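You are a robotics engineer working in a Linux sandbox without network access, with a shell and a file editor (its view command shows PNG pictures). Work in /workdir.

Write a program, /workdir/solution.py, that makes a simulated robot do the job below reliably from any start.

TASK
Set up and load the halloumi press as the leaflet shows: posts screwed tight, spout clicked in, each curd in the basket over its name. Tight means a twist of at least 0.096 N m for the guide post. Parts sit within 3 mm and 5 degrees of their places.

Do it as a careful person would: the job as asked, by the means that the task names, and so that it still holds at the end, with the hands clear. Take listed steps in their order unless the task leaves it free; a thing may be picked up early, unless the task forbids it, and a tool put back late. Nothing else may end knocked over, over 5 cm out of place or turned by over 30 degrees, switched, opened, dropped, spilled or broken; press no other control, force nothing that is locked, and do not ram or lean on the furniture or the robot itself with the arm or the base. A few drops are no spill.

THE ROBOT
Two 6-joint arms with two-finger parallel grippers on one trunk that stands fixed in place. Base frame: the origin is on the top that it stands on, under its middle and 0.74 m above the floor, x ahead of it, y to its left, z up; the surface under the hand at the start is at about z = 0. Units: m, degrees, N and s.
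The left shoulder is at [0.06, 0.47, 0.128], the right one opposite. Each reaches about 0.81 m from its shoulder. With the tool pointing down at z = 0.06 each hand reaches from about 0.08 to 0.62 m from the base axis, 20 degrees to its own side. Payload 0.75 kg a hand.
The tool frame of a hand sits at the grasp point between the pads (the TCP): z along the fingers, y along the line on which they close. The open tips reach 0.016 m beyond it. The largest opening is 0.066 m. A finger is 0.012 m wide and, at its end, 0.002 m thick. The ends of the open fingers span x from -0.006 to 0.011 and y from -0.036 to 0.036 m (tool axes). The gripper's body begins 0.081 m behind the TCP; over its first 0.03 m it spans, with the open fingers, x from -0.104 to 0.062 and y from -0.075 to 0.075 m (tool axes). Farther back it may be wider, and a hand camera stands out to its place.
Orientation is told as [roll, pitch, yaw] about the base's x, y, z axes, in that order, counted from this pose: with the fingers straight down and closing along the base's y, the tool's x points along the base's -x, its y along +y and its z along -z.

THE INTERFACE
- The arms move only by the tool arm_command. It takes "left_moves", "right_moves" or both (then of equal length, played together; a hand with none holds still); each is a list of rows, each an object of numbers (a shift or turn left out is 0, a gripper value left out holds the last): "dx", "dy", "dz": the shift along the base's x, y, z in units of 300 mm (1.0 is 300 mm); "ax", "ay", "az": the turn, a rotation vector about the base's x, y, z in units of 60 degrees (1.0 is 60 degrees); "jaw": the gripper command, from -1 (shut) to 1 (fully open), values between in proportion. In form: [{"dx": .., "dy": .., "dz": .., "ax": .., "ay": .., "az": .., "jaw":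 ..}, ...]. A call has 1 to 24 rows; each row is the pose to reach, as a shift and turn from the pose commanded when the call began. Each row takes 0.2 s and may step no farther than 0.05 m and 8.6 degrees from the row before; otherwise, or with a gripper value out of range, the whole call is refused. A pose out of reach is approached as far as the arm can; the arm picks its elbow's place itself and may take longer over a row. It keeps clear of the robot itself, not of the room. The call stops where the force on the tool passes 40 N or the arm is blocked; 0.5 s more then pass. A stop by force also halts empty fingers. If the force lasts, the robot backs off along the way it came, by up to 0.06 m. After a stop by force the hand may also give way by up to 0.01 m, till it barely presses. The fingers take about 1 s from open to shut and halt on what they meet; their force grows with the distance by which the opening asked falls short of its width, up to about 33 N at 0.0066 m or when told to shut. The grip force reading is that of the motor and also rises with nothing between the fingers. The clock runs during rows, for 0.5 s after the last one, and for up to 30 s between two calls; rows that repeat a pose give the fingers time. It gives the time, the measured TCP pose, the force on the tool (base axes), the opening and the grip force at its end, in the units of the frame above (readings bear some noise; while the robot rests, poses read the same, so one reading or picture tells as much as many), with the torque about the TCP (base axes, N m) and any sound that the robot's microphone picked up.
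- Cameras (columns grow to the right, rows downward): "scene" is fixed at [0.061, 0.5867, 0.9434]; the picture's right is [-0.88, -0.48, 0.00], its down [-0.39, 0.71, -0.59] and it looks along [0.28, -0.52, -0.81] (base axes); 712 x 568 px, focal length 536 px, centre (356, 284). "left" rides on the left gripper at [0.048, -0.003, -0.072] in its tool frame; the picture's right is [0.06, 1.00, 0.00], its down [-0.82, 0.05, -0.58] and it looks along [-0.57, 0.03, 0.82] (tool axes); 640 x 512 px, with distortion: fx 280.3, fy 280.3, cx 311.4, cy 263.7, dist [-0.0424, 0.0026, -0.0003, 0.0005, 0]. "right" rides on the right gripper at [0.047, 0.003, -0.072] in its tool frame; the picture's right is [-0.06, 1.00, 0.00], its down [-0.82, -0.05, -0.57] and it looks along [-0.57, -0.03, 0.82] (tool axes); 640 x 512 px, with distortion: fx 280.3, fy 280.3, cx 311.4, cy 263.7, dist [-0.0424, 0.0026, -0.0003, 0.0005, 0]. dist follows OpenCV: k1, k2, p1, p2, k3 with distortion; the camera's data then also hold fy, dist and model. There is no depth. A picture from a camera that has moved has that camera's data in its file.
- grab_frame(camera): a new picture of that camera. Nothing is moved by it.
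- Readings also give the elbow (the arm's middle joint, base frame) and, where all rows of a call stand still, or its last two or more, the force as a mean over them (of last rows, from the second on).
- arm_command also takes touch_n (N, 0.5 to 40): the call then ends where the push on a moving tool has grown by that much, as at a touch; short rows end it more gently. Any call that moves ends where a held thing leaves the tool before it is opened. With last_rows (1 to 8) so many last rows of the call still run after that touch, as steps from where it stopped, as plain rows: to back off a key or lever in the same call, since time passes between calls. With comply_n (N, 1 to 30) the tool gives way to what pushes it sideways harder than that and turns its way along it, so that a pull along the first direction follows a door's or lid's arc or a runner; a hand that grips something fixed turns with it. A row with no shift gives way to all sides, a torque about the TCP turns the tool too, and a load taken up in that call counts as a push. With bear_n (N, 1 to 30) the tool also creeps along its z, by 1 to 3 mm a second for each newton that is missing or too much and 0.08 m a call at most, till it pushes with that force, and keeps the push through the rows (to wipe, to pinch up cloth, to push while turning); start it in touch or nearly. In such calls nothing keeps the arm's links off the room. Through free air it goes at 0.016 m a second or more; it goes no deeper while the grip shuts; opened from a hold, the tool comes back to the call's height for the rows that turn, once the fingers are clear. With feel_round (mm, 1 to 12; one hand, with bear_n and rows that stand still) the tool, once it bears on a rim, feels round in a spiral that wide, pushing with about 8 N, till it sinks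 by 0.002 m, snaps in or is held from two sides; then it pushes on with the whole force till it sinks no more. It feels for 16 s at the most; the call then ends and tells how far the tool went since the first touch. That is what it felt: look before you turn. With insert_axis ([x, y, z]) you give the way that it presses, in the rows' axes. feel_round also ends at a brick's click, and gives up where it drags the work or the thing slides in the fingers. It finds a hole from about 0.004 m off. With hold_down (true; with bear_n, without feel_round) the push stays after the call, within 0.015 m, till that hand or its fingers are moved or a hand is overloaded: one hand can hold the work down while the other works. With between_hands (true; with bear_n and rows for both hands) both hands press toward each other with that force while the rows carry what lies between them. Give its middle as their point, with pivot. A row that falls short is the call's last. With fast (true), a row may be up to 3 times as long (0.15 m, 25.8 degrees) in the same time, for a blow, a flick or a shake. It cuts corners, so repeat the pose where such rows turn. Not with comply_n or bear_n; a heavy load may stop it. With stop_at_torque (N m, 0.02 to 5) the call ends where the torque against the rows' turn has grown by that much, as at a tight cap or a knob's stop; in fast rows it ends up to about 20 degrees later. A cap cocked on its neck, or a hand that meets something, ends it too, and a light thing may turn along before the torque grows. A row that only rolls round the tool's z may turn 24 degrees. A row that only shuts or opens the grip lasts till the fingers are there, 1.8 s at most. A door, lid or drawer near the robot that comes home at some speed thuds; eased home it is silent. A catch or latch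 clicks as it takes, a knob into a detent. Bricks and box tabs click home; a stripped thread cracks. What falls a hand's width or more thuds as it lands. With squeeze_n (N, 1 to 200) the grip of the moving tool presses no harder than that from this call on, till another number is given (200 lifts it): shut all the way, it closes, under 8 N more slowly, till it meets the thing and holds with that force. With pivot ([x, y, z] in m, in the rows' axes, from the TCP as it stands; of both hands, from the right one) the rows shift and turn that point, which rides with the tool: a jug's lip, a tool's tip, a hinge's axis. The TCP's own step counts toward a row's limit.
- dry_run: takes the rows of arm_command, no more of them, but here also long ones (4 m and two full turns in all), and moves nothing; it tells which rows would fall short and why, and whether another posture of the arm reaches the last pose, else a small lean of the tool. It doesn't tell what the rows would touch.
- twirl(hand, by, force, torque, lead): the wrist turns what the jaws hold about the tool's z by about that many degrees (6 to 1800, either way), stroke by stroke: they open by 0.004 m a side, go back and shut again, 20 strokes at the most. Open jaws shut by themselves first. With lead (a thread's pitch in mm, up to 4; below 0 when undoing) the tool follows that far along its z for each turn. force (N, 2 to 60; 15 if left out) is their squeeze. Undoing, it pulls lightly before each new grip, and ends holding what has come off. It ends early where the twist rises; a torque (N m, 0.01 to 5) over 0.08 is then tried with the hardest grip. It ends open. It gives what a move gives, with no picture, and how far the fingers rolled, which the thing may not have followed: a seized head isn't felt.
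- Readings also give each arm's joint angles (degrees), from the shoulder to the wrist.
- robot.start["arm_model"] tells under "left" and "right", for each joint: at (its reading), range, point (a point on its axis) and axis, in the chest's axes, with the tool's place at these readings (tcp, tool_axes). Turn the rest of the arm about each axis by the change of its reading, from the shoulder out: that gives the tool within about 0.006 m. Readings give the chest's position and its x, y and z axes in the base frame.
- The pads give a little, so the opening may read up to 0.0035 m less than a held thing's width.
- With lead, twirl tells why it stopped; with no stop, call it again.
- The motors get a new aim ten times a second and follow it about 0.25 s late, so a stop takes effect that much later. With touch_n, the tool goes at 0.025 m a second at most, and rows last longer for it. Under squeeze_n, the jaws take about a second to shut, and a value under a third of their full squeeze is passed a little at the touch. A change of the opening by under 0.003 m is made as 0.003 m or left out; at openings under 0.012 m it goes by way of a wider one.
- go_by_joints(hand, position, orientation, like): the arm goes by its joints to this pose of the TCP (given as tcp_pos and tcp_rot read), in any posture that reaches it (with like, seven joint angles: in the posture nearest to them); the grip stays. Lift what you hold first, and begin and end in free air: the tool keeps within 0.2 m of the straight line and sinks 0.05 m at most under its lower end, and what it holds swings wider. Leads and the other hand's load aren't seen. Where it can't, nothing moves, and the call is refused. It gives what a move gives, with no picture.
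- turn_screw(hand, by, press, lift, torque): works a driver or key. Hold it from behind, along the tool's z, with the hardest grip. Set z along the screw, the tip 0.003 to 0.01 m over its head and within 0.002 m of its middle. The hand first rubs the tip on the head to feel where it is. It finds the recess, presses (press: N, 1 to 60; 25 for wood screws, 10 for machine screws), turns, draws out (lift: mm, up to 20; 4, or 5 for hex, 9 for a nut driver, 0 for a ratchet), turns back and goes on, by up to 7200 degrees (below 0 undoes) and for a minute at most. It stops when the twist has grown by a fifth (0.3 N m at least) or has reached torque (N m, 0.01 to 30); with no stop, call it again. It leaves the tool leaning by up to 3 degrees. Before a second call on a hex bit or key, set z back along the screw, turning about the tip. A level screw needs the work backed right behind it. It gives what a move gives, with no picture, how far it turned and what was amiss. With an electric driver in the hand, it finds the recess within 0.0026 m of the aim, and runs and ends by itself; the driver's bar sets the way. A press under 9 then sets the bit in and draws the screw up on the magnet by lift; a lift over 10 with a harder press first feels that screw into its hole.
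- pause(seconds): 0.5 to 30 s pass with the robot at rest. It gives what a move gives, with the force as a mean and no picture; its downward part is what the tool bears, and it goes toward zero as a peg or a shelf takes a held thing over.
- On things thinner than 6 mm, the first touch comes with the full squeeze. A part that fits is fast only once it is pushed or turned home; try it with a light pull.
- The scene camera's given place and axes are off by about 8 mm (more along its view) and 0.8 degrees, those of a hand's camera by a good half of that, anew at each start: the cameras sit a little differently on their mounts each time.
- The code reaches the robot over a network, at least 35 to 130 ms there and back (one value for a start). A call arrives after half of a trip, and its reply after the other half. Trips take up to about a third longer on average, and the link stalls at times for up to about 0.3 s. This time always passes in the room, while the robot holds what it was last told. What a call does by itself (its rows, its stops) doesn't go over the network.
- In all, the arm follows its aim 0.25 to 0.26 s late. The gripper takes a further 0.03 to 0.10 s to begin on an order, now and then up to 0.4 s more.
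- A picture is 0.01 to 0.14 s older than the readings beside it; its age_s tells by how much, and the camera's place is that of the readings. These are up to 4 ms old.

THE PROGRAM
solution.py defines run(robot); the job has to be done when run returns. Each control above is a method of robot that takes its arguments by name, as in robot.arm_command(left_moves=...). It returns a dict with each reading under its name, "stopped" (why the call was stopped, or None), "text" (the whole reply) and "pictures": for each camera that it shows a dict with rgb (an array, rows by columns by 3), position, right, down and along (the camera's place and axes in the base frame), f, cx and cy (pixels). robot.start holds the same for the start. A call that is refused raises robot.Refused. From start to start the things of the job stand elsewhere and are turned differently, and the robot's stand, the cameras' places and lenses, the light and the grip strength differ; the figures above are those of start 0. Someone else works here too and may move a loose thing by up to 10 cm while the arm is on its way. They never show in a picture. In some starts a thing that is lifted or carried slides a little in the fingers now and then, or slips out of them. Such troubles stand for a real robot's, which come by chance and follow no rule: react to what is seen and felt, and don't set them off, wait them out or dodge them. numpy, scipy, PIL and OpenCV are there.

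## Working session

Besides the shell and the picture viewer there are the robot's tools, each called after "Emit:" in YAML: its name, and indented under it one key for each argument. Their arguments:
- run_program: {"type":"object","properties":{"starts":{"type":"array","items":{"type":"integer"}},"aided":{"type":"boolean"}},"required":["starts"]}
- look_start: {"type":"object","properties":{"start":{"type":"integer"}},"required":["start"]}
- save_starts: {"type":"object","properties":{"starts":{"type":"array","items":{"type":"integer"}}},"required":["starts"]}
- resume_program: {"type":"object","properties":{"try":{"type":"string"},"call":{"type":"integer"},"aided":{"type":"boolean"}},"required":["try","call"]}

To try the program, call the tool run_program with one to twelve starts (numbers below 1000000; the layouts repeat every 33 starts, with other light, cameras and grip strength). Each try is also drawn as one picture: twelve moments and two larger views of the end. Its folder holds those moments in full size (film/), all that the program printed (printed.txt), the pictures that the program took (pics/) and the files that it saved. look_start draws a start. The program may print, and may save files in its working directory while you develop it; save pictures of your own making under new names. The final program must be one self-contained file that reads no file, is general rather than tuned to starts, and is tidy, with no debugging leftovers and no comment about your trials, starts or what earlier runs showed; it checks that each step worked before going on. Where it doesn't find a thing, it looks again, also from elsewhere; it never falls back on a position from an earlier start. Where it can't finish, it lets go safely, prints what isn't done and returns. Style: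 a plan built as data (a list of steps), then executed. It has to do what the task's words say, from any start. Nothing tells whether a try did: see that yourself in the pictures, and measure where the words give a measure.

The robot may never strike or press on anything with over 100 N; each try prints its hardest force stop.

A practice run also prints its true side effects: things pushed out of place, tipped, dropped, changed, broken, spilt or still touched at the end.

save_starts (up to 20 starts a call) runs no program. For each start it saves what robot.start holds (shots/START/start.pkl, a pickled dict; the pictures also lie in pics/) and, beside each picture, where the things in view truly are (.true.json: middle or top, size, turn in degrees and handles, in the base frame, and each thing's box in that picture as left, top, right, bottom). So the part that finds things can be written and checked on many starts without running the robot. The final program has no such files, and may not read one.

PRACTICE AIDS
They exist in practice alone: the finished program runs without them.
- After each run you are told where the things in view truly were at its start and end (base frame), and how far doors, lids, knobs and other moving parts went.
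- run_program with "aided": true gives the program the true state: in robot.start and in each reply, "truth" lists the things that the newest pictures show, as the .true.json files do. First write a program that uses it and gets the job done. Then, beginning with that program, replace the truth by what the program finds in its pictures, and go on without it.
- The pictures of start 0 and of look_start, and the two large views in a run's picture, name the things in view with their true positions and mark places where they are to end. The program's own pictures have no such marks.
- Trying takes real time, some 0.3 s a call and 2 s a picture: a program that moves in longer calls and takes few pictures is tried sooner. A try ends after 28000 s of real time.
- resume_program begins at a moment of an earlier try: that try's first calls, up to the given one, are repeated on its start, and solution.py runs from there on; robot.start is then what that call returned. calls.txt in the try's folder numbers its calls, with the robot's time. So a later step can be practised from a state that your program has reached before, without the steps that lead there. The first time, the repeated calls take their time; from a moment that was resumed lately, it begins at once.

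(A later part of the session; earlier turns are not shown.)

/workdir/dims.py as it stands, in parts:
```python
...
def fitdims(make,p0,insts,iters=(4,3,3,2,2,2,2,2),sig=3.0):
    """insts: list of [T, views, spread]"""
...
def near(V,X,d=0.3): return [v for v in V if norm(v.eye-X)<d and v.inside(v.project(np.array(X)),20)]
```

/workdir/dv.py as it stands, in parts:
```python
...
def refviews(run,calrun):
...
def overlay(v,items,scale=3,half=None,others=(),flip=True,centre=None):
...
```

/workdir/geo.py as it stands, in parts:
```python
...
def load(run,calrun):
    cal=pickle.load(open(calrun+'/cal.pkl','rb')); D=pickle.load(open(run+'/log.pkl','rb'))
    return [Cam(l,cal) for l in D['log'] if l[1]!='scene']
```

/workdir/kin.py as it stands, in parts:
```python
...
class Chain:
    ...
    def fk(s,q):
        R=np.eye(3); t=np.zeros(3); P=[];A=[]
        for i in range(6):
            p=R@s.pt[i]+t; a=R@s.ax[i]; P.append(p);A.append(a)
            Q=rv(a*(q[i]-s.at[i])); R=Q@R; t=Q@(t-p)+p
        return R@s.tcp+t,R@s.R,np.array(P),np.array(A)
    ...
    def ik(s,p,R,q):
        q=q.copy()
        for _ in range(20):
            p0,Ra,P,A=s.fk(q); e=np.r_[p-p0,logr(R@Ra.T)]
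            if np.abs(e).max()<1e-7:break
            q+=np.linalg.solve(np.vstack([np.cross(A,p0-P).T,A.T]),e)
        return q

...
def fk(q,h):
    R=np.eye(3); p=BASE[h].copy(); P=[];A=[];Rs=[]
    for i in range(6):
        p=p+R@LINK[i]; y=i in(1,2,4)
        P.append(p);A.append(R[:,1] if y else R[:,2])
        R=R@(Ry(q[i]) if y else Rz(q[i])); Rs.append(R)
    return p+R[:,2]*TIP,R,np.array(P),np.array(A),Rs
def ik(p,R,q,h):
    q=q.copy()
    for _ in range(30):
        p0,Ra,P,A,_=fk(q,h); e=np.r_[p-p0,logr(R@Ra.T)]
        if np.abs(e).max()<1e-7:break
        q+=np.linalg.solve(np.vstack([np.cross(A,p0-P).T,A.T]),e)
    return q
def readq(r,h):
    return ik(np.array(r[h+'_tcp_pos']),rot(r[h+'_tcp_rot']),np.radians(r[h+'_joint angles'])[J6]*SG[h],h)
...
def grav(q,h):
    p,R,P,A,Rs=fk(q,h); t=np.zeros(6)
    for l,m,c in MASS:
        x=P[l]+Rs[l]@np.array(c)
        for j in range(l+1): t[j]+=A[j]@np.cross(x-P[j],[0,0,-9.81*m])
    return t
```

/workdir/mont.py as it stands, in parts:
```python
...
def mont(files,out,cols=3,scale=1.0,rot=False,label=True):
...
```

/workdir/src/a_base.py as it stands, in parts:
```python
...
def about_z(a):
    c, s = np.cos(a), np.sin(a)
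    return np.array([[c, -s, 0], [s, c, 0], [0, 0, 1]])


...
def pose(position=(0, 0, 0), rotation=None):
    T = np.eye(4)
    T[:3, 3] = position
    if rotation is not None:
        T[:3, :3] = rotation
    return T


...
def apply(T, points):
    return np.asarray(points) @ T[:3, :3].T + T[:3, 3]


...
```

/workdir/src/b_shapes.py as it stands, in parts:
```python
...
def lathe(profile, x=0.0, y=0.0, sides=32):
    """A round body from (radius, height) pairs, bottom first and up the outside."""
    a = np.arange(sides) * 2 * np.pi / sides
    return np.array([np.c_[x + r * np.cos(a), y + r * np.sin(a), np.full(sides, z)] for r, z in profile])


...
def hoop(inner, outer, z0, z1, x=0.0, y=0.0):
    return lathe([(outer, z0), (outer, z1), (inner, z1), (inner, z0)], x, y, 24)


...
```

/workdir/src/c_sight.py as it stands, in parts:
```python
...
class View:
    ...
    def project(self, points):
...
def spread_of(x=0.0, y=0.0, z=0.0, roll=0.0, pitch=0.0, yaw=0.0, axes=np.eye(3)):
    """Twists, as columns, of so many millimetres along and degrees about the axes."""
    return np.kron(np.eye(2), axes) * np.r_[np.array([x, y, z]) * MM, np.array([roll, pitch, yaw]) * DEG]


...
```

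View /workdir/v/a.png

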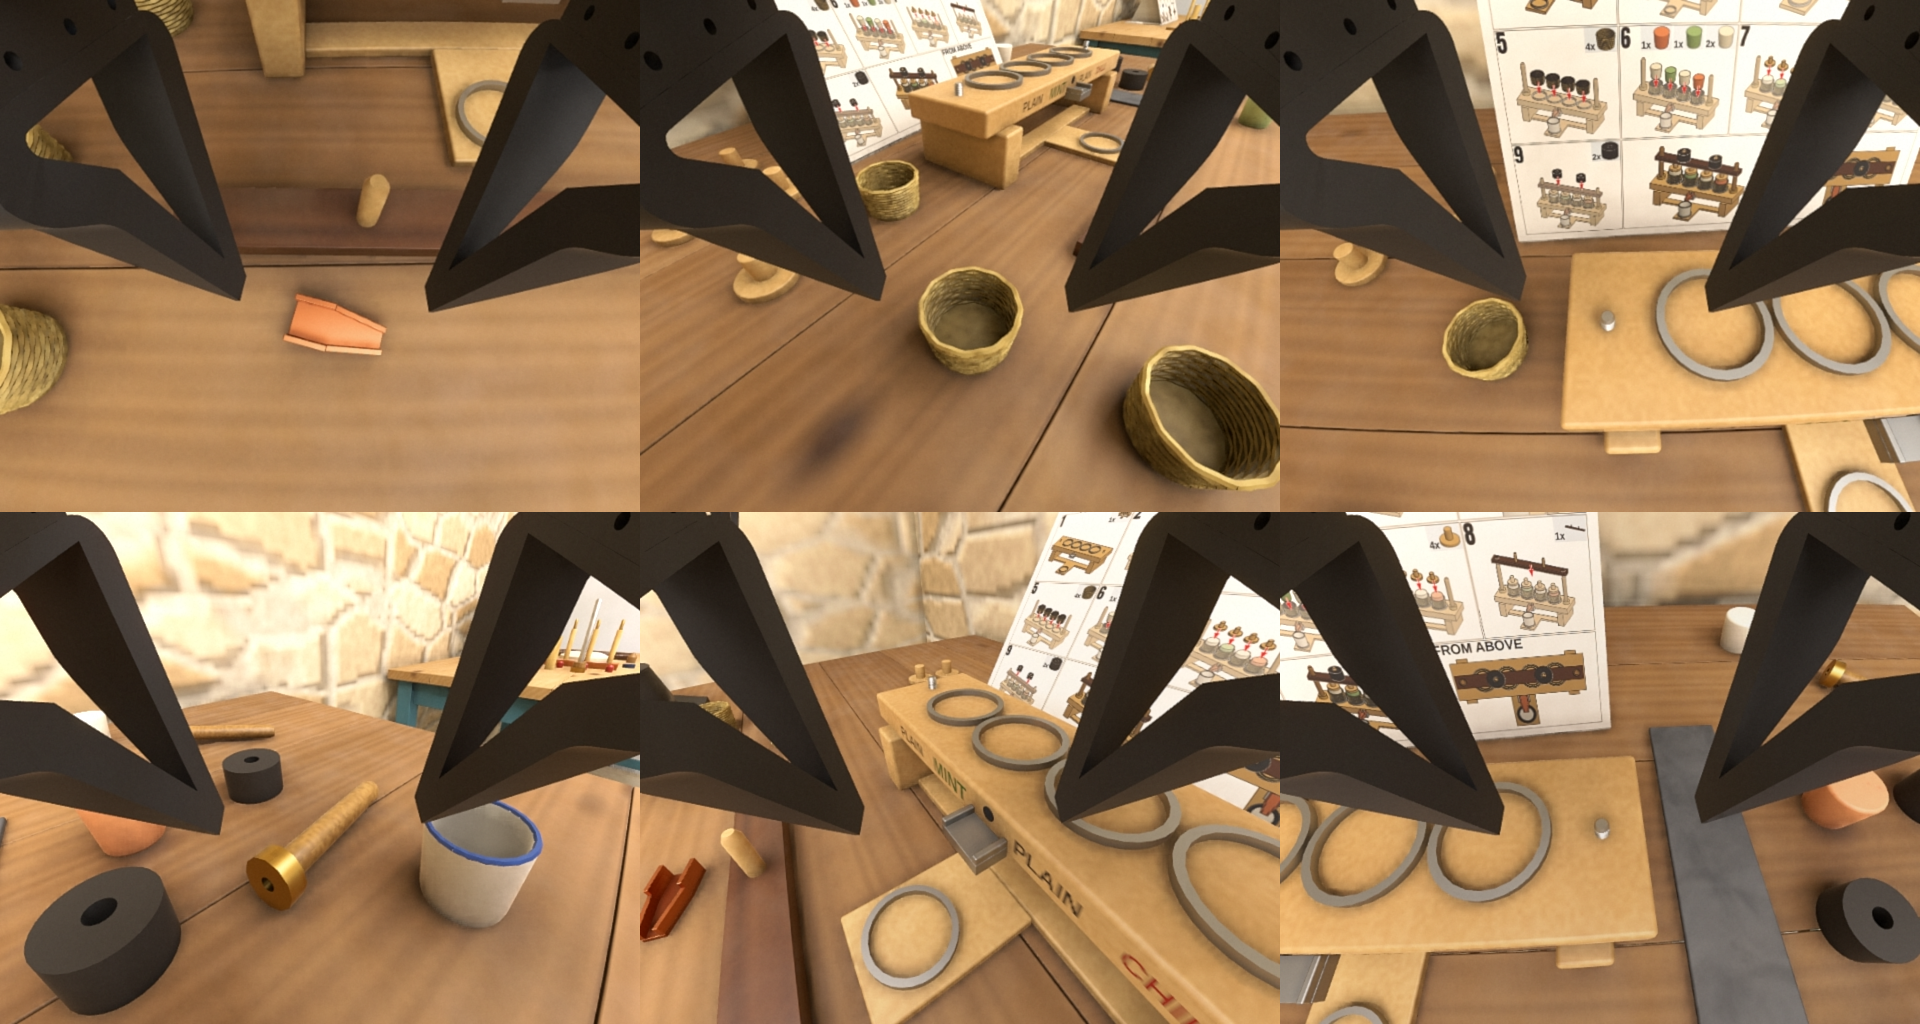

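View /workdir/v/leaf.png

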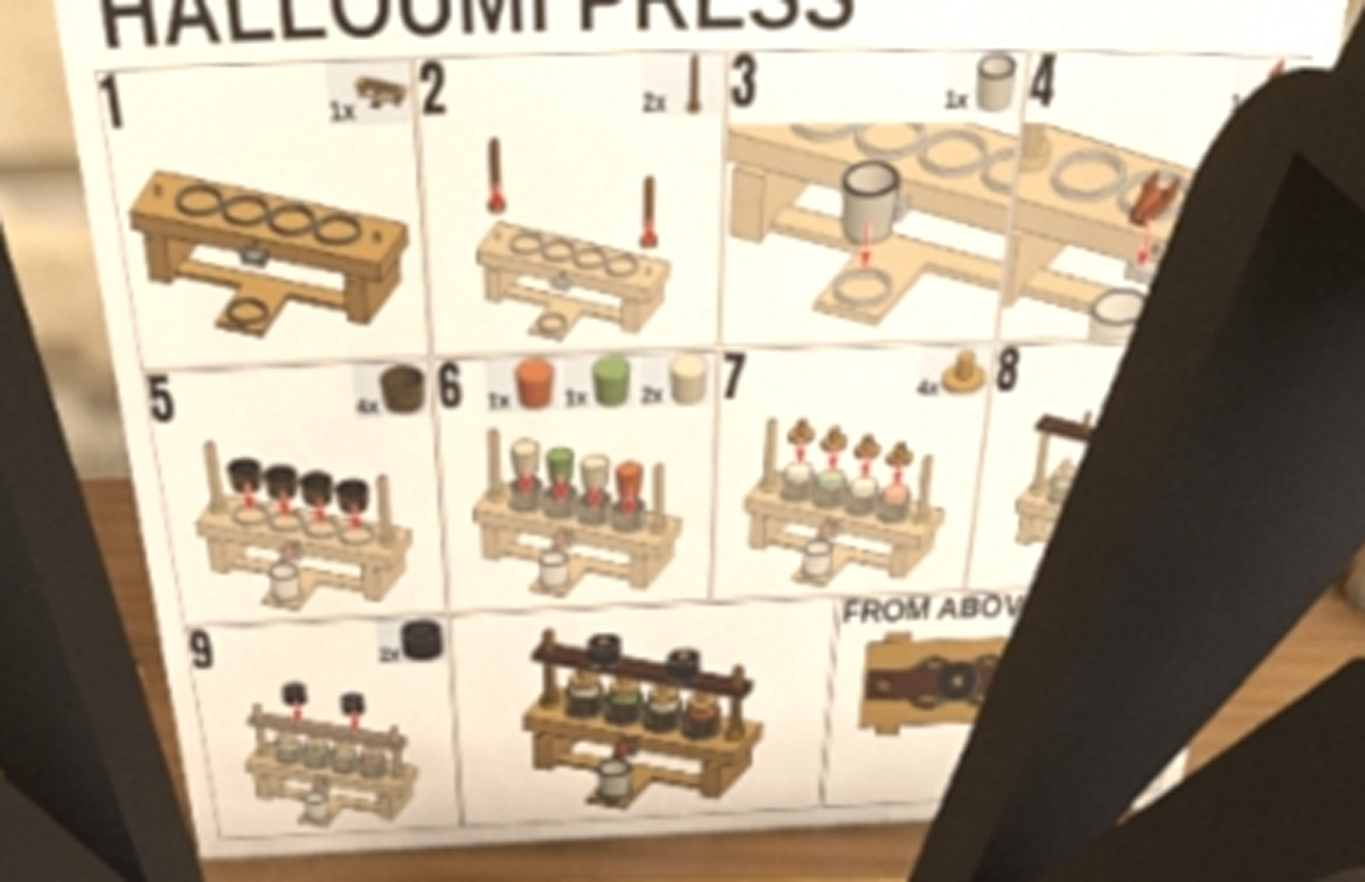

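```bash
cd /workdir; cat runs/006_start0/printed.txt | tail -50; head -20 runs/006_start0/calls.txt; python3 - <<'E'
import pickle
D=pickle.load(open('runs/006_start0/log.pkl','rb'))
print(D['moves'][-1][2]['text'])
print(D['start']['arm_model']['left'])
print(D['start'].keys())
E
```

```text
arr [ -4.1  -3.7 -11.2] [0.0, -23.7, 45.7] [-5.7, -4.6, -2.3]
pause [ -3.3  -3.8 -10.7] [-0.2, -23.6, 45.7] [-5.8, -6.0, -2.8]
pause [ -3.2  -3.6 -10.5] [-0.2, -23.6, 45.7] [-5.6, -4.6, -2.5]
pause [ -3.   -3.4 -10.2] [-0.2, -23.6, 45.7] [-5.0, -4.4, -2.0]
(0, 1) [ -2.7  -2.7 -11.1] [-0.2, -23.5, 45.7] [-6.6, -4.7, -3.0]
(0, 2) [ -2.3  -2.3 -10.9] [-0.2, -23.6, 45.7] [-6.9, -5.6, -2.8]
(0, 3) [ -1.1  -1.7 -10.5] [-0.2, -23.6, 45.7] [-6.2, -4.8, -4.5]
(0, 4) [ -1.   -1.4 -10. ] [-0.1, -23.6, 45.7] [-7.4, -4.6, -2.4]
(0, 6) [  1.1  -1.  -10.7] [-0.1, -23.6, 45.6] [-7.7, -6.5, -3.1]
(0, 8) [  2.5  -1.2 -10.6] [-0.1, -23.6, 45.6] [-7.2, -4.8, -3.0]
(0, 7) [  2.7  -1.1 -10.5] [-0.1, -23.6, 45.6] [-7.3, -4.3, -3.0]
(0, 6) [  2.8  -1.1 -10.4] [-0.1, -23.6, 45.6] [-5.4, -3.4, -1.8]
(0, 5) [  2.9  -1.1 -10.3] [-0.1, -23.6, 45.6] [-2.8, -2.4, -1.8]
(0, 4) [  2.9  -1.1 -10.3] [-0.1, -23.6, 45.6] [1.2, 0.9, 1.2]
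(0, 2) [  3.   -1.2 -10.3] [-0.2, -23.6, 45.6] [5.3, 4.5, 2.2]
(0, 0) [  2.2  -2.2 -12.5] [-0.2, -23.3, 45.6] [7.4, 4.9, 2.4]
(0, -2) [  0.2  -1.4 -14. ] [-0.2, -23.2, 45.6] [8.3, 6.0, 1.4]
(0, 0) [  0.1  -1.4 -13.9] [-0.2, -23.2, 45.6] [3.3, 2.9, 0.3]
(1, 1) [  0.1  -1.4 -13.9] [-0.2, -23.2, 45.6] [3.7, 2.2, -0.6]
(1, 2) [  0.1  -1.4 -13.8] [-0.2, -23.2, 45.6] [-0.4, -0.1, -1.8]
(1, 3) [ -0.5  -0.7 -13.7] [-0.2, -23.2, 45.5] [0.0, -1.2, -1.7]
(1, 4) [ -0.8  -0.2 -13.5] [-0.2, -23.2, 45.5] [-3.1, -4.3, -3.1]
(1, 6) [ -1.2   1.4 -12. ] [-0.2, -23.4, 45.5] [-4.9, -5.1, -4.1]
(1, 8) [ -2.3   3.2 -11. ] [-0.2, -23.5, 45.5] [-6.6, -6.6, -2.9]
(1, 7) [ -2.2   3.4 -10.9] [-0.2, -23.5, 45.6] [-5.4, -5.1, -2.8]
(1, 6) [ -2.2   3.5 -10.8] [-0.2, -23.6, 45.6] [-3.0, -2.4, -1.5]
(1, 5) [ -2.1   3.5 -10.7] [-0.2, -23.6, 45.6] [-2.7, -1.8, -1.0]
(1, 4) [ -2.2   3.6 -10.7] [-0.2, -23.6, 45.5] [0.5, 0.3, -0.3]
(1, 2) [ -2.2   3.8 -11. ] [-0.1, -23.6, 45.6] [4.1, 4.2, 3.2]
(1, 0) [ -1.7   2.1 -12.4] [-0.1, -23.4, 45.6] [5.5, 6.1, 1.7]
(1, -2) [ -0.9  -0.3 -14.3] [-0.1, -23.2, 45.6] [6.9, 7.2, 1.6]
(1, 0) [ -1.   -0.4 -14.5] [-0.1, -23.2, 45.6] [0.7, 1.8, -0.5]
(2, 1) [ -1.3  -0.7 -14.6] [0.0, -23.1, 45.6] [0.4, 0.7, -3.2]
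(2, 2) [ -1.6  -1.2 -14.8] [0.0, -22.9, 45.6] [1.0, 0.7, -3.1]
(2, 3) [ -1.6  -1.2 -14.6] [0.0, -22.9, 45.6] [-0.1, -0.1, -2.6]
(2, 4) [ -2.3  -1.9 -14.5] [0.0, -22.7, 45.6] [-1.5, -1.1, -5.0]
(2, 6) [ -2.5  -1.8 -13.5] [0.0, -22.6, 45.6] [-0.9, -0.6, -4.7]
(2, 8) [ -2.2  -1.4 -10.5] [0.0, -22.6, 45.6] [-1.6, -0.8, -5.0]
(2, 7) [ -2.2  -1.4 -10.2] [0.0, -22.6, 45.6] [0.5, 1.5, -2.3]
(2, 6) [-1.6 -1.1 -9.7] [0.0, -22.9, 45.6] [1.2, 2.6, -1.2]
(2, 5) [-1.2 -0.8 -9.4] [-0.1, -23.0, 45.6] [4.5, 4.1, 0.6]
(2, 4) [-0.6 -0.5 -9.2] [-0.1, -23.2, 45.6] [3.4, 2.9, -0.4]
(2, 2) [ 0.   0.1 -9.6] [-0.1, -23.5, 45.6] [5.2, 4.7, 1.3]
(2, 0) [ 0.4  0.5 -9.6] [-0.1, -23.7, 45.6] [5.4, 3.8, 2.4]
(2, -2) [ -0.2   0.  -12. ] [-0.1, -23.7, 45.6] [3.7, 4.7, 1.9]
(2, 0) [ -0.5  -0.2 -12.3] [-0.1, -23.6, 45.6] [0.3, -0.4, -0.2]
1 2.2 s arm_command
2 4.0 s arm_command
3 4.2 s grab_frame
4 6.0 s arm_command
5 6.1 s grab_frame
6 8.2 s arm_command
7 8.3 s grab_frame
8 10.5 s arm_command
9 10.6 s grab_frame
10 12.7 s arm_command
11 12.8 s grab_frame
12 14.8 s arm_command
13 15.0 s grab_frame
14 17.0 s arm_command
15 17.1 s grab_frame
16 19.2 s arm_command
17 19.3 s grab_frame
18 21.3 s arm_command
19 21.4 s grab_frame
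20 23.5 s arm_command
time: 180.4
left_tcp_pos: [0.2975, 0.4017, 0.2486]
left_tcp_rot: [0.0, 1.0, -0.3]
left_wrist_force: [1.0, 0.1, 0.4]
left_moment: [-0.01, -0.02, -0.01]
left_gripper_width: 0.0659
left_finger_force: 0.0
left_joint angles: [15.8, -20.4, 0.0, 106.9, 0.3, 94.5, 15.5]
left_elbow: [0.013, 0.4831, 0.43]
right_tcp_pos: [0.4195, -0.1502, 0.1877]
right_tcp_rot: [-0.1, -23.6, 45.6]
right_wrist_force: [0.3, -0.4, -0.2]
right_moment: [0.1, -0.05, -0.01]
right_gripper_width: 0.0659
right_finger_force: 0.1
right_joint angles: [40.9, 8.9, 0.0, 89.7, 2.1, 58.0, -5.4]
right_elbow: [0.1391, -0.401, 0.4151]
right joints allow a turn about the tool's z of: [180.0, -170.0]
chest position: [-0.0001, 0.0, 0.1281]
chest axes: [[1.0, 0.0, 0.0], [0.0, 1.0, 0.0], [0.0, 0.0, 1.0]]
{'at': [54.3, 33.26, 0.0, 35.36, 0.04, 112.72, 53.93], 'range': [[-175.0, 175.0], [-104.0, 70.0], [0.0, 0.0], [2.0, 178.0], [-175.0, 175.0], [-105.0, 126.0], [-175.0, 175.0]], 'point': [[0.06, 0.47, -0.048], [0.06, 0.47, 0.0], [0.06, 0.47, 0.0], [0.1851, 0.296, 0.2182], [0.2938, 0.1447, 0.2911], [0.3481, 0.0691, 0.3276], [0.3466, 0.071, 0.2229]], 'axis': [[0.0, 0.0, -1.0], [0.8121, 0.5836, 0.0], [0.0, 0.0, 0.0], [0.8121, 0.5836, 0.0], [-0.5434, 0.7562, -0.3645], [0.8122, 0.5834, -0.0006], [0.0141, -0.0186, 0.9997]], 'slides': [False, False, False, False, False, False, False], 'tcp': [0.3453, 0.0728, 0.1279], 'tool_axes': [[-0.9999, 0.0057, 0.0134], [0.006, 0.9998, 0.0185], [-0.0133, 0.0186, -0.9997]]}
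dict_keys(['stopped', 'text', 'time', 'left_tcp_pos', 'left_tcp_rot', 'left_wrist_force', 'left_moment', 'left_gripper_width', 'left_finger_force', 'left_joint angles', 'left_elbow', 'right_tcp_pos', 'right_tcp_rot', 'right_wrist_force', 'right_moment', 'right_gripper_width', 'right_finger_force', 'right_joint angles', 'right_elbow', 'chest position', 'chest axes', 'pictures', 'arm_model'])
```

```bash
cd /workdir; cat > an6.py <<'E'
from kin import *
import pickle
np.set_printoptions(precision=3,suppress=True,linewidth=170)
for run in ('005_start0','005_start1','005_start2','006_start0'):
  D=pickle.load(open(f'runs/{run}/log.pkl','rb'))
  for h in('left','right'):
    E=[];G=[];T=[];DQ=[];prev=None
    for hh,cmd,r in D['moves']:
        if hh!=h: continue
        q=readq(r,h); qc=ik(cmd[0],cmd[1],q,h); p,R,P,A,_=fk(q,h)
        J=np.vstack([np.cross(A,p-P).T,A.T])
        if prev is not None:
            E.append(np.degrees(qc-q));G.append(grav(q,h));T.append(J.T@np.r_[r[h+'_wrist_force'],r[h+'_moment']]);DQ.append(np.degrees(q-prev))
        prev=q
    E,G,T,DQ=map(np.array,(E,G,T,DQ))
    print(run,h,len(E))
    for j in range(6):
        X=np.c_[-G[:,j],-T[:,j],np.ones(len(E))]
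        if j==0: X[:,0]=0
        c=np.linalg.lstsq(X,E[:,j],rcond=None)[0]; k=np.abs(DQ[:,j])>3
        f=-T[k,j]*np.sign(DQ[k,j]); cf=np.linalg.lstsq(np.c_[np.abs(G[k,j]),np.ones(k.sum())],f,rcond=None)[0]
        print('  j',j,'sag,compl,c',c,'res',(E[:,j]-X@c).std().round(3),'fric',np.percentile(f,[10,50,90]),'vs|g|',cf,'g',G[:,j].mean().round(2))
E
python3 an6.py; python3 - <<'E'
import json,glob,numpy as np
for s in range(33):
    t=json.load(open(f'/workdir/shots/{s}/pics/000_scene.true.json'))
    if s==0: print(t if not isinstance(t,list) else t[:3])
    break
E
```

```text
005_start0 left 46
  j 0 sag,compl,c [ 0.     0.093 -0.138] res 0.203 fric [-0.06   0.177  0.456] vs|g| [0.    0.177] g 0.0
  j 1 sag,compl,c [ 0.184 -0.039  0.215] res 0.676 fric [-1.04  -0.087  0.61 ] vs|g| [-0.104  0.284] g 4.39
  j 2 sag,compl,c [ 6.401  0.138 23.397] res 0.784 fric [-0.387  1.985  2.771] vs|g| [-0.631  3.707] g 3.4
  j 3 sag,compl,c [0.678 0.197 0.131] res 0.176 fric [-0.222 -0.049  0.236] vs|g| [ 0.347 -0.043] g 0.04
  j 4 sag,compl,c [ 0.974  0.063 -2.09 ] res 0.484 fric [-2.02  -0.647  1.469] vs|g| [ 7.446 -1.031] g 0.04
  j 5 sag,compl,c [24.839  2.235 -0.399] res 0.316 fric [0.042 0.071 0.106] vs|g| [-0.283  0.071] g -0.0
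005_start0 right 45
  j 0 sag,compl,c [ 0.     0.553 -0.029] res 0.242 fric [-0.151  0.201  0.525] vs|g| [0.    0.211] g 0.0
  j 1 sag,compl,c [ 0.103 -0.14  -0.2  ] res 0.447 fric [-1.134 -0.33   0.327] vs|g| [-0.142  0.226] g 4.28
  j 2 sag,compl,c [1.626 0.123 6.618] res 0.496 fric [-0.602  2.329  3.177] vs|g| [-2.762 11.327] g 3.43
  j 3 sag,compl,c [ 1.07   0.153 -0.007] res 0.15 fric [-0.26   0.016  0.291] vs|g| [-0.405  0.043] g -0.02
  j 4 sag,compl,c [ 1.049  0.071 -1.422] res 0.253 fric [-2.161 -1.034  1.585] vs|g| [ 6.096 -1.188] g 0.06
  j 5 sag,compl,c [16.784  3.705  0.363] res 0.252 fric [0.05  0.085 0.11 ] vs|g| [-0.245  0.083] g -0.0
005_start1 left 46
  j 0 sag,compl,c [ 0.     0.276 -0.113] res 0.31 fric [-0.24   0.25   0.605] vs|g| [0.    0.205] g 0.0
  j 1 sag,compl,c [ 0.154 -0.042  0.08 ] res 0.586 fric [-1.419 -0.3    0.329] vs|g| [-0.213  0.607] g 4.66
  j 2 sag,compl,c [ 6.031  0.094 21.74 ] res 0.723 fric [-1.967  1.961  2.99 ] vs|g| [-3.338 12.862] g 3.4
  j 3 sag,compl,c [0.563 0.089 0.051] res 0.142 fric [-0.301 -0.016  0.358] vs|g| [ 0.123 -0.006] g 0.02
  j 4 sag,compl,c [-0.499  0.086 -1.597] res 0.475 fric [-2.332 -0.722  1.438] vs|g| [15.3   -1.429] g 0.03
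  j 5 sag,compl,c [ 7.569  3.12  -0.252] res 0.346 fric [0.061 0.092 0.122] vs|g| [-0.249  0.089] g -0.0
005_start1 right 45
  j 0 sag,compl,c [0.   0.39 0.3 ] res 0.515 fric [-0.214  0.129  0.439] vs|g| [0.    0.142] g 0.0
  j 1 sag,compl,c [-0.093  0.308 -0.512] res 0.365 fric [-1.043 -0.297  0.368] vs|g| [-0.183  0.474] g 4.22
  j 2 sag,compl,c [1.168 0.213 4.891] res 0.518 fric [0.757 2.036 2.824] vs|g| [ 1.14  -2.226] g 3.45
  j 3 sag,compl,c [ 0.615 -0.209 -0.225] res 0.269 fric [-0.229 -0.008  0.179] vs|g| [-0.633  0.046] g -0.01
  j 4 sag,compl,c [ 0.416 -0.11  -1.546] res 0.387 fric [-1.942 -0.84   1.711] vs|g| [ 6.958 -0.945] g 0.08
  j 5 sag,compl,c [24.009  4.783  0.554] res 0.461 fric [0.044 0.072 0.107] vs|g| [0.677 0.07 ] g -0.0
005_start2 left 46
  j 0 sag,compl,c [0.    0.207 0.06 ] res 0.32 fric [-0.11   0.135  0.471] vs|g| [0.    0.142] g 0.0
  j 1 sag,compl,c [ 0.233 -0.18   0.094] res 0.581 fric [-1.069 -0.344  0.146] vs|g| [-0.158  0.291] g 4.18
  j 2 sag,compl,c [ 7.478  0.008 26.752] res 0.802 fric [0.797 2.191 3.058] vs|g| [-2.133  9.236] g 3.42
  j 3 sag,compl,c [ 0.887  0.01  -0.042] res 0.18 fric [-0.212 -0.034  0.232] vs|g| [ 0.231 -0.054] g 0.05
  j 4 sag,compl,c [-0.145  0.159 -1.537] res 0.576 fric [-2.416 -0.708  1.5  ] vs|g| [11.295 -1.354] g 0.05
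  j 5 sag,compl,c [ 2.538  4.188 -0.153] res 0.316 fric [0.049 0.074 0.116] vs|g| [1.351 0.068] g -0.0
005_start2 right 45
  j 0 sag,compl,c [0.    0.235 0.093] res 0.237 fric [-0.29   0.084  0.4  ] vs|g| [0.   0.09] g 0.0
  j 1 sag,compl,c [ 0.113 -0.094 -0.153] res 0.616 fric [-1.208 -0.299  0.598] vs|g| [-0.106  0.184] g 4.53
  j 2 sag,compl,c [ 3.857  0.138 14.516] res 0.782 fric [0.504 2.161 3.157] vs|g| [ 1.795 -4.252] g 3.42
  j 3 sag,compl,c [ 1.979 -0.16  -0.132] res 0.199 fric [-0.173  0.076  0.303] vs|g| [-0.195  0.082] g -0.02
  j 4 sag,compl,c [ 1.718  0.04  -1.697] res 0.46 fric [-2.066 -1.079  1.593] vs|g| [ 9.626 -1.269] g 0.06
  j 5 sag,compl,c [39.815  3.301  0.531] res 0.289 fric [0.051 0.093 0.121] vs|g| [-0.167  0.092] g 0.0
006_start0 left 29
  j 0 sag,compl,c [ 0.     0.193 -0.017] res 0.166 fric [-0.227  0.201  0.627] vs|g| [0.   0.21] g 0.0
  j 1 sag,compl,c [ 0.04  -0.181 -0.104] res 0.549 fric [-0.67  -0.111  0.686] vs|g| [-0.302  1.471] g 5.32
  j 2 sag,compl,c [-0.079  0.215 -1.114] res 0.305 fric [0.958 1.88  2.678] vs|g| [ 2.892 -7.684] g 3.22
  j 3 sag,compl,c [0.586 0.395 0.001] res 0.204 fric [-0.165  0.039  0.227] vs|g| [-0.264  0.06 ] g -0.01
  j 4 sag,compl,c [ 1.542 -0.027 -0.074] res 0.295 fric [-1.716 -1.243  1.173] vs|g| [ 0.484 -0.887] g 0.04
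  j 5 sag,compl,c [-11.247   2.403  -0.354] res 0.224 fric [0.015 0.069 0.108] vs|g| [-5.644  0.07 ] g 0.0
006_start0 right 72
  j 0 sag,compl,c [0.    0.374 0.002] res 0.229 fric [-0.362  0.193  0.531] vs|g| [0.    0.131] g 0.0
  j 1 sag,compl,c [ 0.14  -0.142 -0.128] res 0.46 fric [-0.85  -0.28   0.131] vs|g| [-0.155  0.294] g 4.85
  j 2 sag,compl,c [0.413 0.226 0.808] res 0.218 fric [1.547 2.391 3.043] vs|g| [ 0.889 -0.714] g 3.58
  j 3 sag,compl,c [ 0.95  -0.087 -0.009] res 0.127 fric [-0.408 -0.116  0.246] vs|g| [-0.908  0.019] g -0.01
  j 4 sag,compl,c [ 0.04  -0.112  0.013] res 0.223 fric [-1.916 -1.116  0.468] vs|g| [ 0.436 -1.08 ] g 0.24
  j 5 sag,compl,c [-17.02    4.231   0.499] res 0.245 fric [0.037 0.067 0.102] vs|g| [9.252 0.059] g -0.0
{'time_s': 0.0, 'things': [{'name': 'draining board', 'centre': [0.38, -0.047, 0.048], 'size': [0.36, 0.199, 0.096], 'yaw': -90.0, 'tilt': 0, 'foot_top_z': [0.0, 0.096], 'box': [281, 201, 411, 339]}, {'name': 'whey cup', 'centre': [0.281, -0.529, 0.023], 'size': [0.052, 0.052, 0.046], 'yaw': 87.0, 'tilt': 0, 'foot_top_z': [0.0, 0.046], 'box': [473, 145, 496, 171]}, {'name': 'rush basket', 'centre': [0.28, 0.264, 0.018], 'size': [0.058, 0.057, 0.036], 'yaw': 64.0, 'tilt': 0, 'foot_top_z': [0.0, 0.036], 'box': [316, 397, 349, 433]}, {'name': 'plain curd', 'centre': [0.272, -0.384, 0.022], 'size': [0.048, 0.048, 0.044], 'yaw': 71.0, 'tilt': 0, 'foot_top_z': [0.0, 0.044], 'box': [457, 182, 478, 207]}, {'name': 'curd follower', 'centre': [0.547, 0.263, 0.015], 'size': [0.047, 0.047, 0.03], 'yaw': 32.0, 'tilt': 0, 'foot_top_z': [0.0, 0.03], 'box': [203, 347, 228, 370]}, {'name': 'rush basket', 'centre': [0.165, 0.239, 0.018], 'size': [0.058, 0.057, 0.036], 'yaw': 116.0, 'tilt': 0, 'foot_top_z': [0.0, 0.036], 'box': [409, 420, 414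, 441]}, {'name': 'mint curd', 'centre': [0.156, -0.302, 0.022], 'size': [0.048, 0.048, 0.044], 'yaw': -140.0, 'tilt': 0, 'foot_top_z': [0.0, 0.044], 'box': [490, 220, 514, 246]}, {'name': 'curd follower', 'centre': [0.433, 0.327, 0.015], 'size': [0.047, 0.047, 0.03], 'yaw': -145.0, 'tilt': 0, 'foot_top_z': [0.0, 0.03], 'box': [231, 398, 257, 423]}, {'name': 'rush basket', 'centre': [0.187, 0.356, 0.018], 'size': [0.058, 0.057, 0.036], 'yaw': -160.0, 'tilt': 0, 'foot_top_z': [0.0, 0.036], 'box': [337, 466, 372, 506]}, {'name': 'plain curd', 'centre': [0.711, -0.398, 0.022], 'size': [0.048, 0.048, 0.044], 'yaw': -105.0, 'tilt': 0, 'foot_top_z': [0.0, 0.044], 'box': [305, 126, 323, 149]}, {'name': 'curd follower', 'centre': [0.644, 0.276, 0.015], 'size': [0.047, 0.047, 0.03], 'yaw': -104.0, 'tilt': 0, 'foot_top_z': [0.0, 0.03], 'box': [160, 333, 185, 354]}, {'name': 'rush basket', 'centre': [0.43, 0.202, 0.018], 'size': [0.058, 0.057, 0.036], 'yaw': 147.0, 'tilt': 0, 'foot_top_z': [0.0, 0.036], 'box': [265, 338, 296, 371]}, {'name': 'chilli curd', 'centre': [0.462, -0.403, 0.022], 'size': [0.048, 0.048, 0.044], 'yaw': -178.0, 'tilt': 0, 'foot_top_z': [0.0, 0.044], 'box': [390, 153, 406, 177]}, {'name': 'curd follower', 'centre': [0.567, 0.356, 0.015], 'size': [0.047, 0.047, 0.03], 'yaw': -12.0, 'tilt': 0, 'foot_top_z': [0.0, 0.03], 'box': [164, 381, 190, 405]}, {'name': 'press beam', 'centre': [0.238, -0.02, 0.028], 'size': [0.352, 0.036, 0.055], 'yaw': -92.0, 'tilt': 0, 'foot_top_z': [0.0, 0.055], 'box': [385, 252, 460, 349]}, {'name': 'press weight', 'centre': [0.46, -0.502, 0.015], 'size': [0.05, 0.05, 0.03], 'yaw': 145.0, 'tilt': 0, 'foot_top_z': [0.0, 0.03]}]}
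```

```bash
cd /workdir; cat > an6.py <<'E'
from kin import *
import pickle
from scipy.optimize import least_squares
np.set_printoptions(precision=3,suppress=True,linewidth=170)
for run in ('005_start0','005_start1','005_start2','006_start0'):
  D=pickle.load(open(f'runs/{run}/log.pkl','rb'))
  for h in('left','right'):
    E=[];G=[];JJ=[];W=[];DQ=[];prev=None
    for hh,cmd,r in D['moves']:
        if hh!=h: continue
        q=readq(r,h); qc=ik(cmd[0],cmd[1],q,h); p,R,P,A,_=fk(q,h)
        J=np.vstack([np.cross(A,p-P).T,A.T])
        if prev is not None:
            E.append(qc-q);G.append(grav(q,h));JJ.append(J);W.append(np.r_[r[h+'_wrist_force'],r[h+'_moment']]);DQ.append(np.degrees(q-prev))
        prev=q
    E,G,JJ,W,DQ=map(np.array,(E,G,JJ,W,DQ)); Ji=np.linalg.inv(JJ)
    print(run,h,len(E))
    for mode in('full','pos','pos3'):
        def res(x):
            e=E+Ji@np.r_[x[6:9]*1e-3,0,0,0]
            tau=e*x[:6]+G*np.r_[1,x[9],x[10],1,1,1]
            if mode=='full': F=-np.einsum('nji,nj->ni',Ji,tau)[:,:3]
            elif mode=='pos': F=-np.einsum('nji,nj->ni',np.linalg.pinv(JJ[:,:3]),tau)
            else: F=-np.einsum('nji,nj->ni',np.linalg.inv(JJ[:,:3,:3]),tau[:,:3])
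            return (F-W[:,:3]).ravel()
        o=least_squares(res,np.r_[50,200,200,20,20,10,0,0,8,1,1.])
        print('  ',mode,o.fun.std().round(2),o.x)
E
python3 an6.py
```

```text
005_start0 left 46
   full 3.19 [  39.008   83.299   -8.429 -208.812   -1.478  -19.39    -5.53     2.384    5.595    0.584    0.064]
   pos 2.35 [ 7.535e+00  1.251e+02  2.722e+02  2.179e+01  3.277e+02 -6.449e+08 -4.344e+00  9.494e-01  7.832e+00 -3.811e-02 -1.290e-01]
   pos3 3.63 [     -1.529      13.034      38.12  -229466.708 -191006.136   72112.614      -4.855      -5.831       0.011      -0.031      -0.332]
005_start0 right 45
   full 2.3 [ 24.86  112.756  74.518  86.074 -60.173   5.544   1.473   0.355   4.509   0.309   0.235]
   pos 2.11 [ 62.37   82.126 339.635 -13.987 213.891 593.014   0.364   0.47    8.159   0.199   1.139]
   pos3 2.48 [    29.875     18.518    173.647  29037.416 136625.314  10120.069      1.963      0.642      4.791     -0.092      0.228]
005_start1 left 46
   full 2.08 [ 18.305 123.363  48.376  26.875 -40.869   7.911  -0.323   2.589   9.235   0.424   0.014]
   pos 2.35 [    42.71     102.01     292.425     21.311    183.893 438377.422      1.161      0.642      8.79       0.221      0.96 ]
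   pos3 2.67 [   19.542    20.083   143.755  3747.155 -2319.627 -1796.965     1.054     2.015     8.853    -0.034     0.317]
005_start1 right 45
   full 1.93 [-10.213  93.052  13.208  45.148 -67.367  14.351  -4.528  -8.034  10.423   0.718  -0.155]
   pos 2.23 [      -2.17         4.003       95.245       -4.964      -10.504 -2609061.977       10.928        1.583        5.342        0.012        0.768]
   pos3 2.41 [    0.397     1.847    47.207  3649.717 -9529.213  -973.319    14.171     3.355     1.2      -0.082     0.339]
005_start2 left 46
   full 3.02 [ 30.216 107.222  21.849 -43.402 -77.454 -13.648  -3.651   0.9     6.278   0.739   0.072]
   pos 3.18 [     31.412      99.078     226.166       4.503     320.336 -235938.325      -1.891       0.13        5.648      -0.007       0.149]
   pos3 3.65 [     2.074     16.408    111.204   7219.264 -10621.408    168.099     -0.144     -4.324     -1.523     -0.062     -0.507]
005_start2 right 45
   full 2.56 [   7.601   91.194   77.868  133.785 -118.349    3.726   -1.429   -2.872    7.072    0.601    0.08 ]
   pos 2.66 [  16.005  118.006  305.057   -8.748  348.986 -526.164   -2.954   -1.011    7.089    0.068   -0.116]
   pos3 3.76 [   16.04     42.781   128.816 11929.059 67677.253  9598.825    -2.659    -0.824     5.978     0.119    -0.508]
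006_start0 left 29
   full 1.14 [ 35.667 103.954  89.358   1.604  -5.935   0.153  -1.451   2.141   1.997   0.269   0.166]
   pos 1.62 [ 6.953e+01  5.391e+01  3.206e+02  9.308e+01  8.651e+01  9.620e+08 -1.038e+00  1.653e+00  7.567e-01  6.047e-02  7.526e-01]
   pos3 1.73 [     42.514      18.445     176.814 1079049.06   955356.366 -202484.106      -0.087       1.108      -0.255      -0.01        0.487]
006_start0 right 72
   full 1.26 [ 38.437  81.808 107.148 -23.108 -44.294  -5.151   1.091   0.322  -0.494   0.14    0.506]
   pos 1.76 [   13.539    49.753   239.228   -10.497   -39.525 -1261.167     2.443     0.464     0.308    -0.017     1.378]
   pos3 1.86 [    18.527     18.774    158.543 -87368.267   3617.943 146363.23       2.552     -0.018     -0.271     -0.086      0.802]
```

```bash
cd /workdir; cat > m5.py <<'E'
from dims import *
V6=refviews('runs/006_start0','runs/005_start0'); V5=refviews('runs/005_start0','runs/005_start0'); V=V6[10:]+V5
Z=0.0012
I=[[pose((.4254,-.0463,Z),about_z(.33*DEG)),near(V,(.4,-.047,0.08),.3)[::2]+V6[43:]+V6[28:31]+V6[12:19],spread_of(10,10,.01,.01,.01,5)]]
def bd(p):
    S=[box(-p.lx,p.lx,p.l0,p.l1,0,p.lz),box(p.cx,-p.w,p.cwi,p.cw,p.cf,p.ct),lathe([(p.sr,p.d),(p.sr,p.st),(0,p.st)],0,p.sy,16)]
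    return [box(-p.w,p.w,-p.l,p.l,p.lz,p.d),box(p.tx,p.bx,-p.tw,p.tw,0,p.tz),box(p.bx,p.bx1,-p.l0,p.l0,0,p.bz),box(p.cx,-p.w,-p.cw,p.cw,p.cb,p.cf),hoop(p.ci,p.co,p.tz,p.cz,p.cc),*[hoop(p.ri,p.ro,p.d,p.rz,0,y*p.ry) for y in(-1.5,-.5,.5,1.5)],*S,*map(mirrored,S)]
s,_=fitdims(bd,dict(lx=59,l0=130,l1=160,lz=61,cx=-70,w=50,cwi=13.3,cw=16.4,cf=65.3,ct=70.4,sr=3.7,d=86,st=96,sy=157,l=180,tx=-139,bx=-39,tw=34,tz=8,bx1=-8,bz=8,cb=58.6,ci=24.3,co=28.5,cz=12,cc=-106,ri=27,ro=31.7,rz=90.4,ry=66),I,iters=(3,3,2,2,2,2,2))
T=I[0][0]
mont([overlay(V6[k],[(s,T)],4,75,centre=V6[k].project(apply(T,X))) for k,X in((43,[-.105,0,.01]),(45,[-.105,0,.01]),(44,[-.06,0,.065]),(45,[-.06,0,.065]),(46,[-.06,0,.065]),(17,[-.06,.05,.02]))],'v/a.png',3)
E
python3 m5.py
```

```text
{'lx': 59.44, 'l0': 130.17, 'l1': 159.05, 'lz': 60.93, 'cx': -69.88, 'w': 49.11, 'cwi': 13.31, 'cw': 16.34, 'cf': 65.73, 'ct': 70.65, 'sr': 3.65, 'd': 85.72, 'st': 95.08, 'sy': 157.17, 'l': 179.55, 'tx': -138.72, 'bx': -39.57, 'tw': 33.94, 'tz': 7.47, 'bx1': -8.42, 'bz': 6.77, 'cb': 58.77, 'ci': 24.14, 'co': 28.12, 'cz': 13.13, 'cc': -104.69, 'ri': 27.05, 'ro': 31.67, 'rz': 90.37, 'ry': 65.97} found 0.79 [[425.6, -46.3, 1.2]]
```

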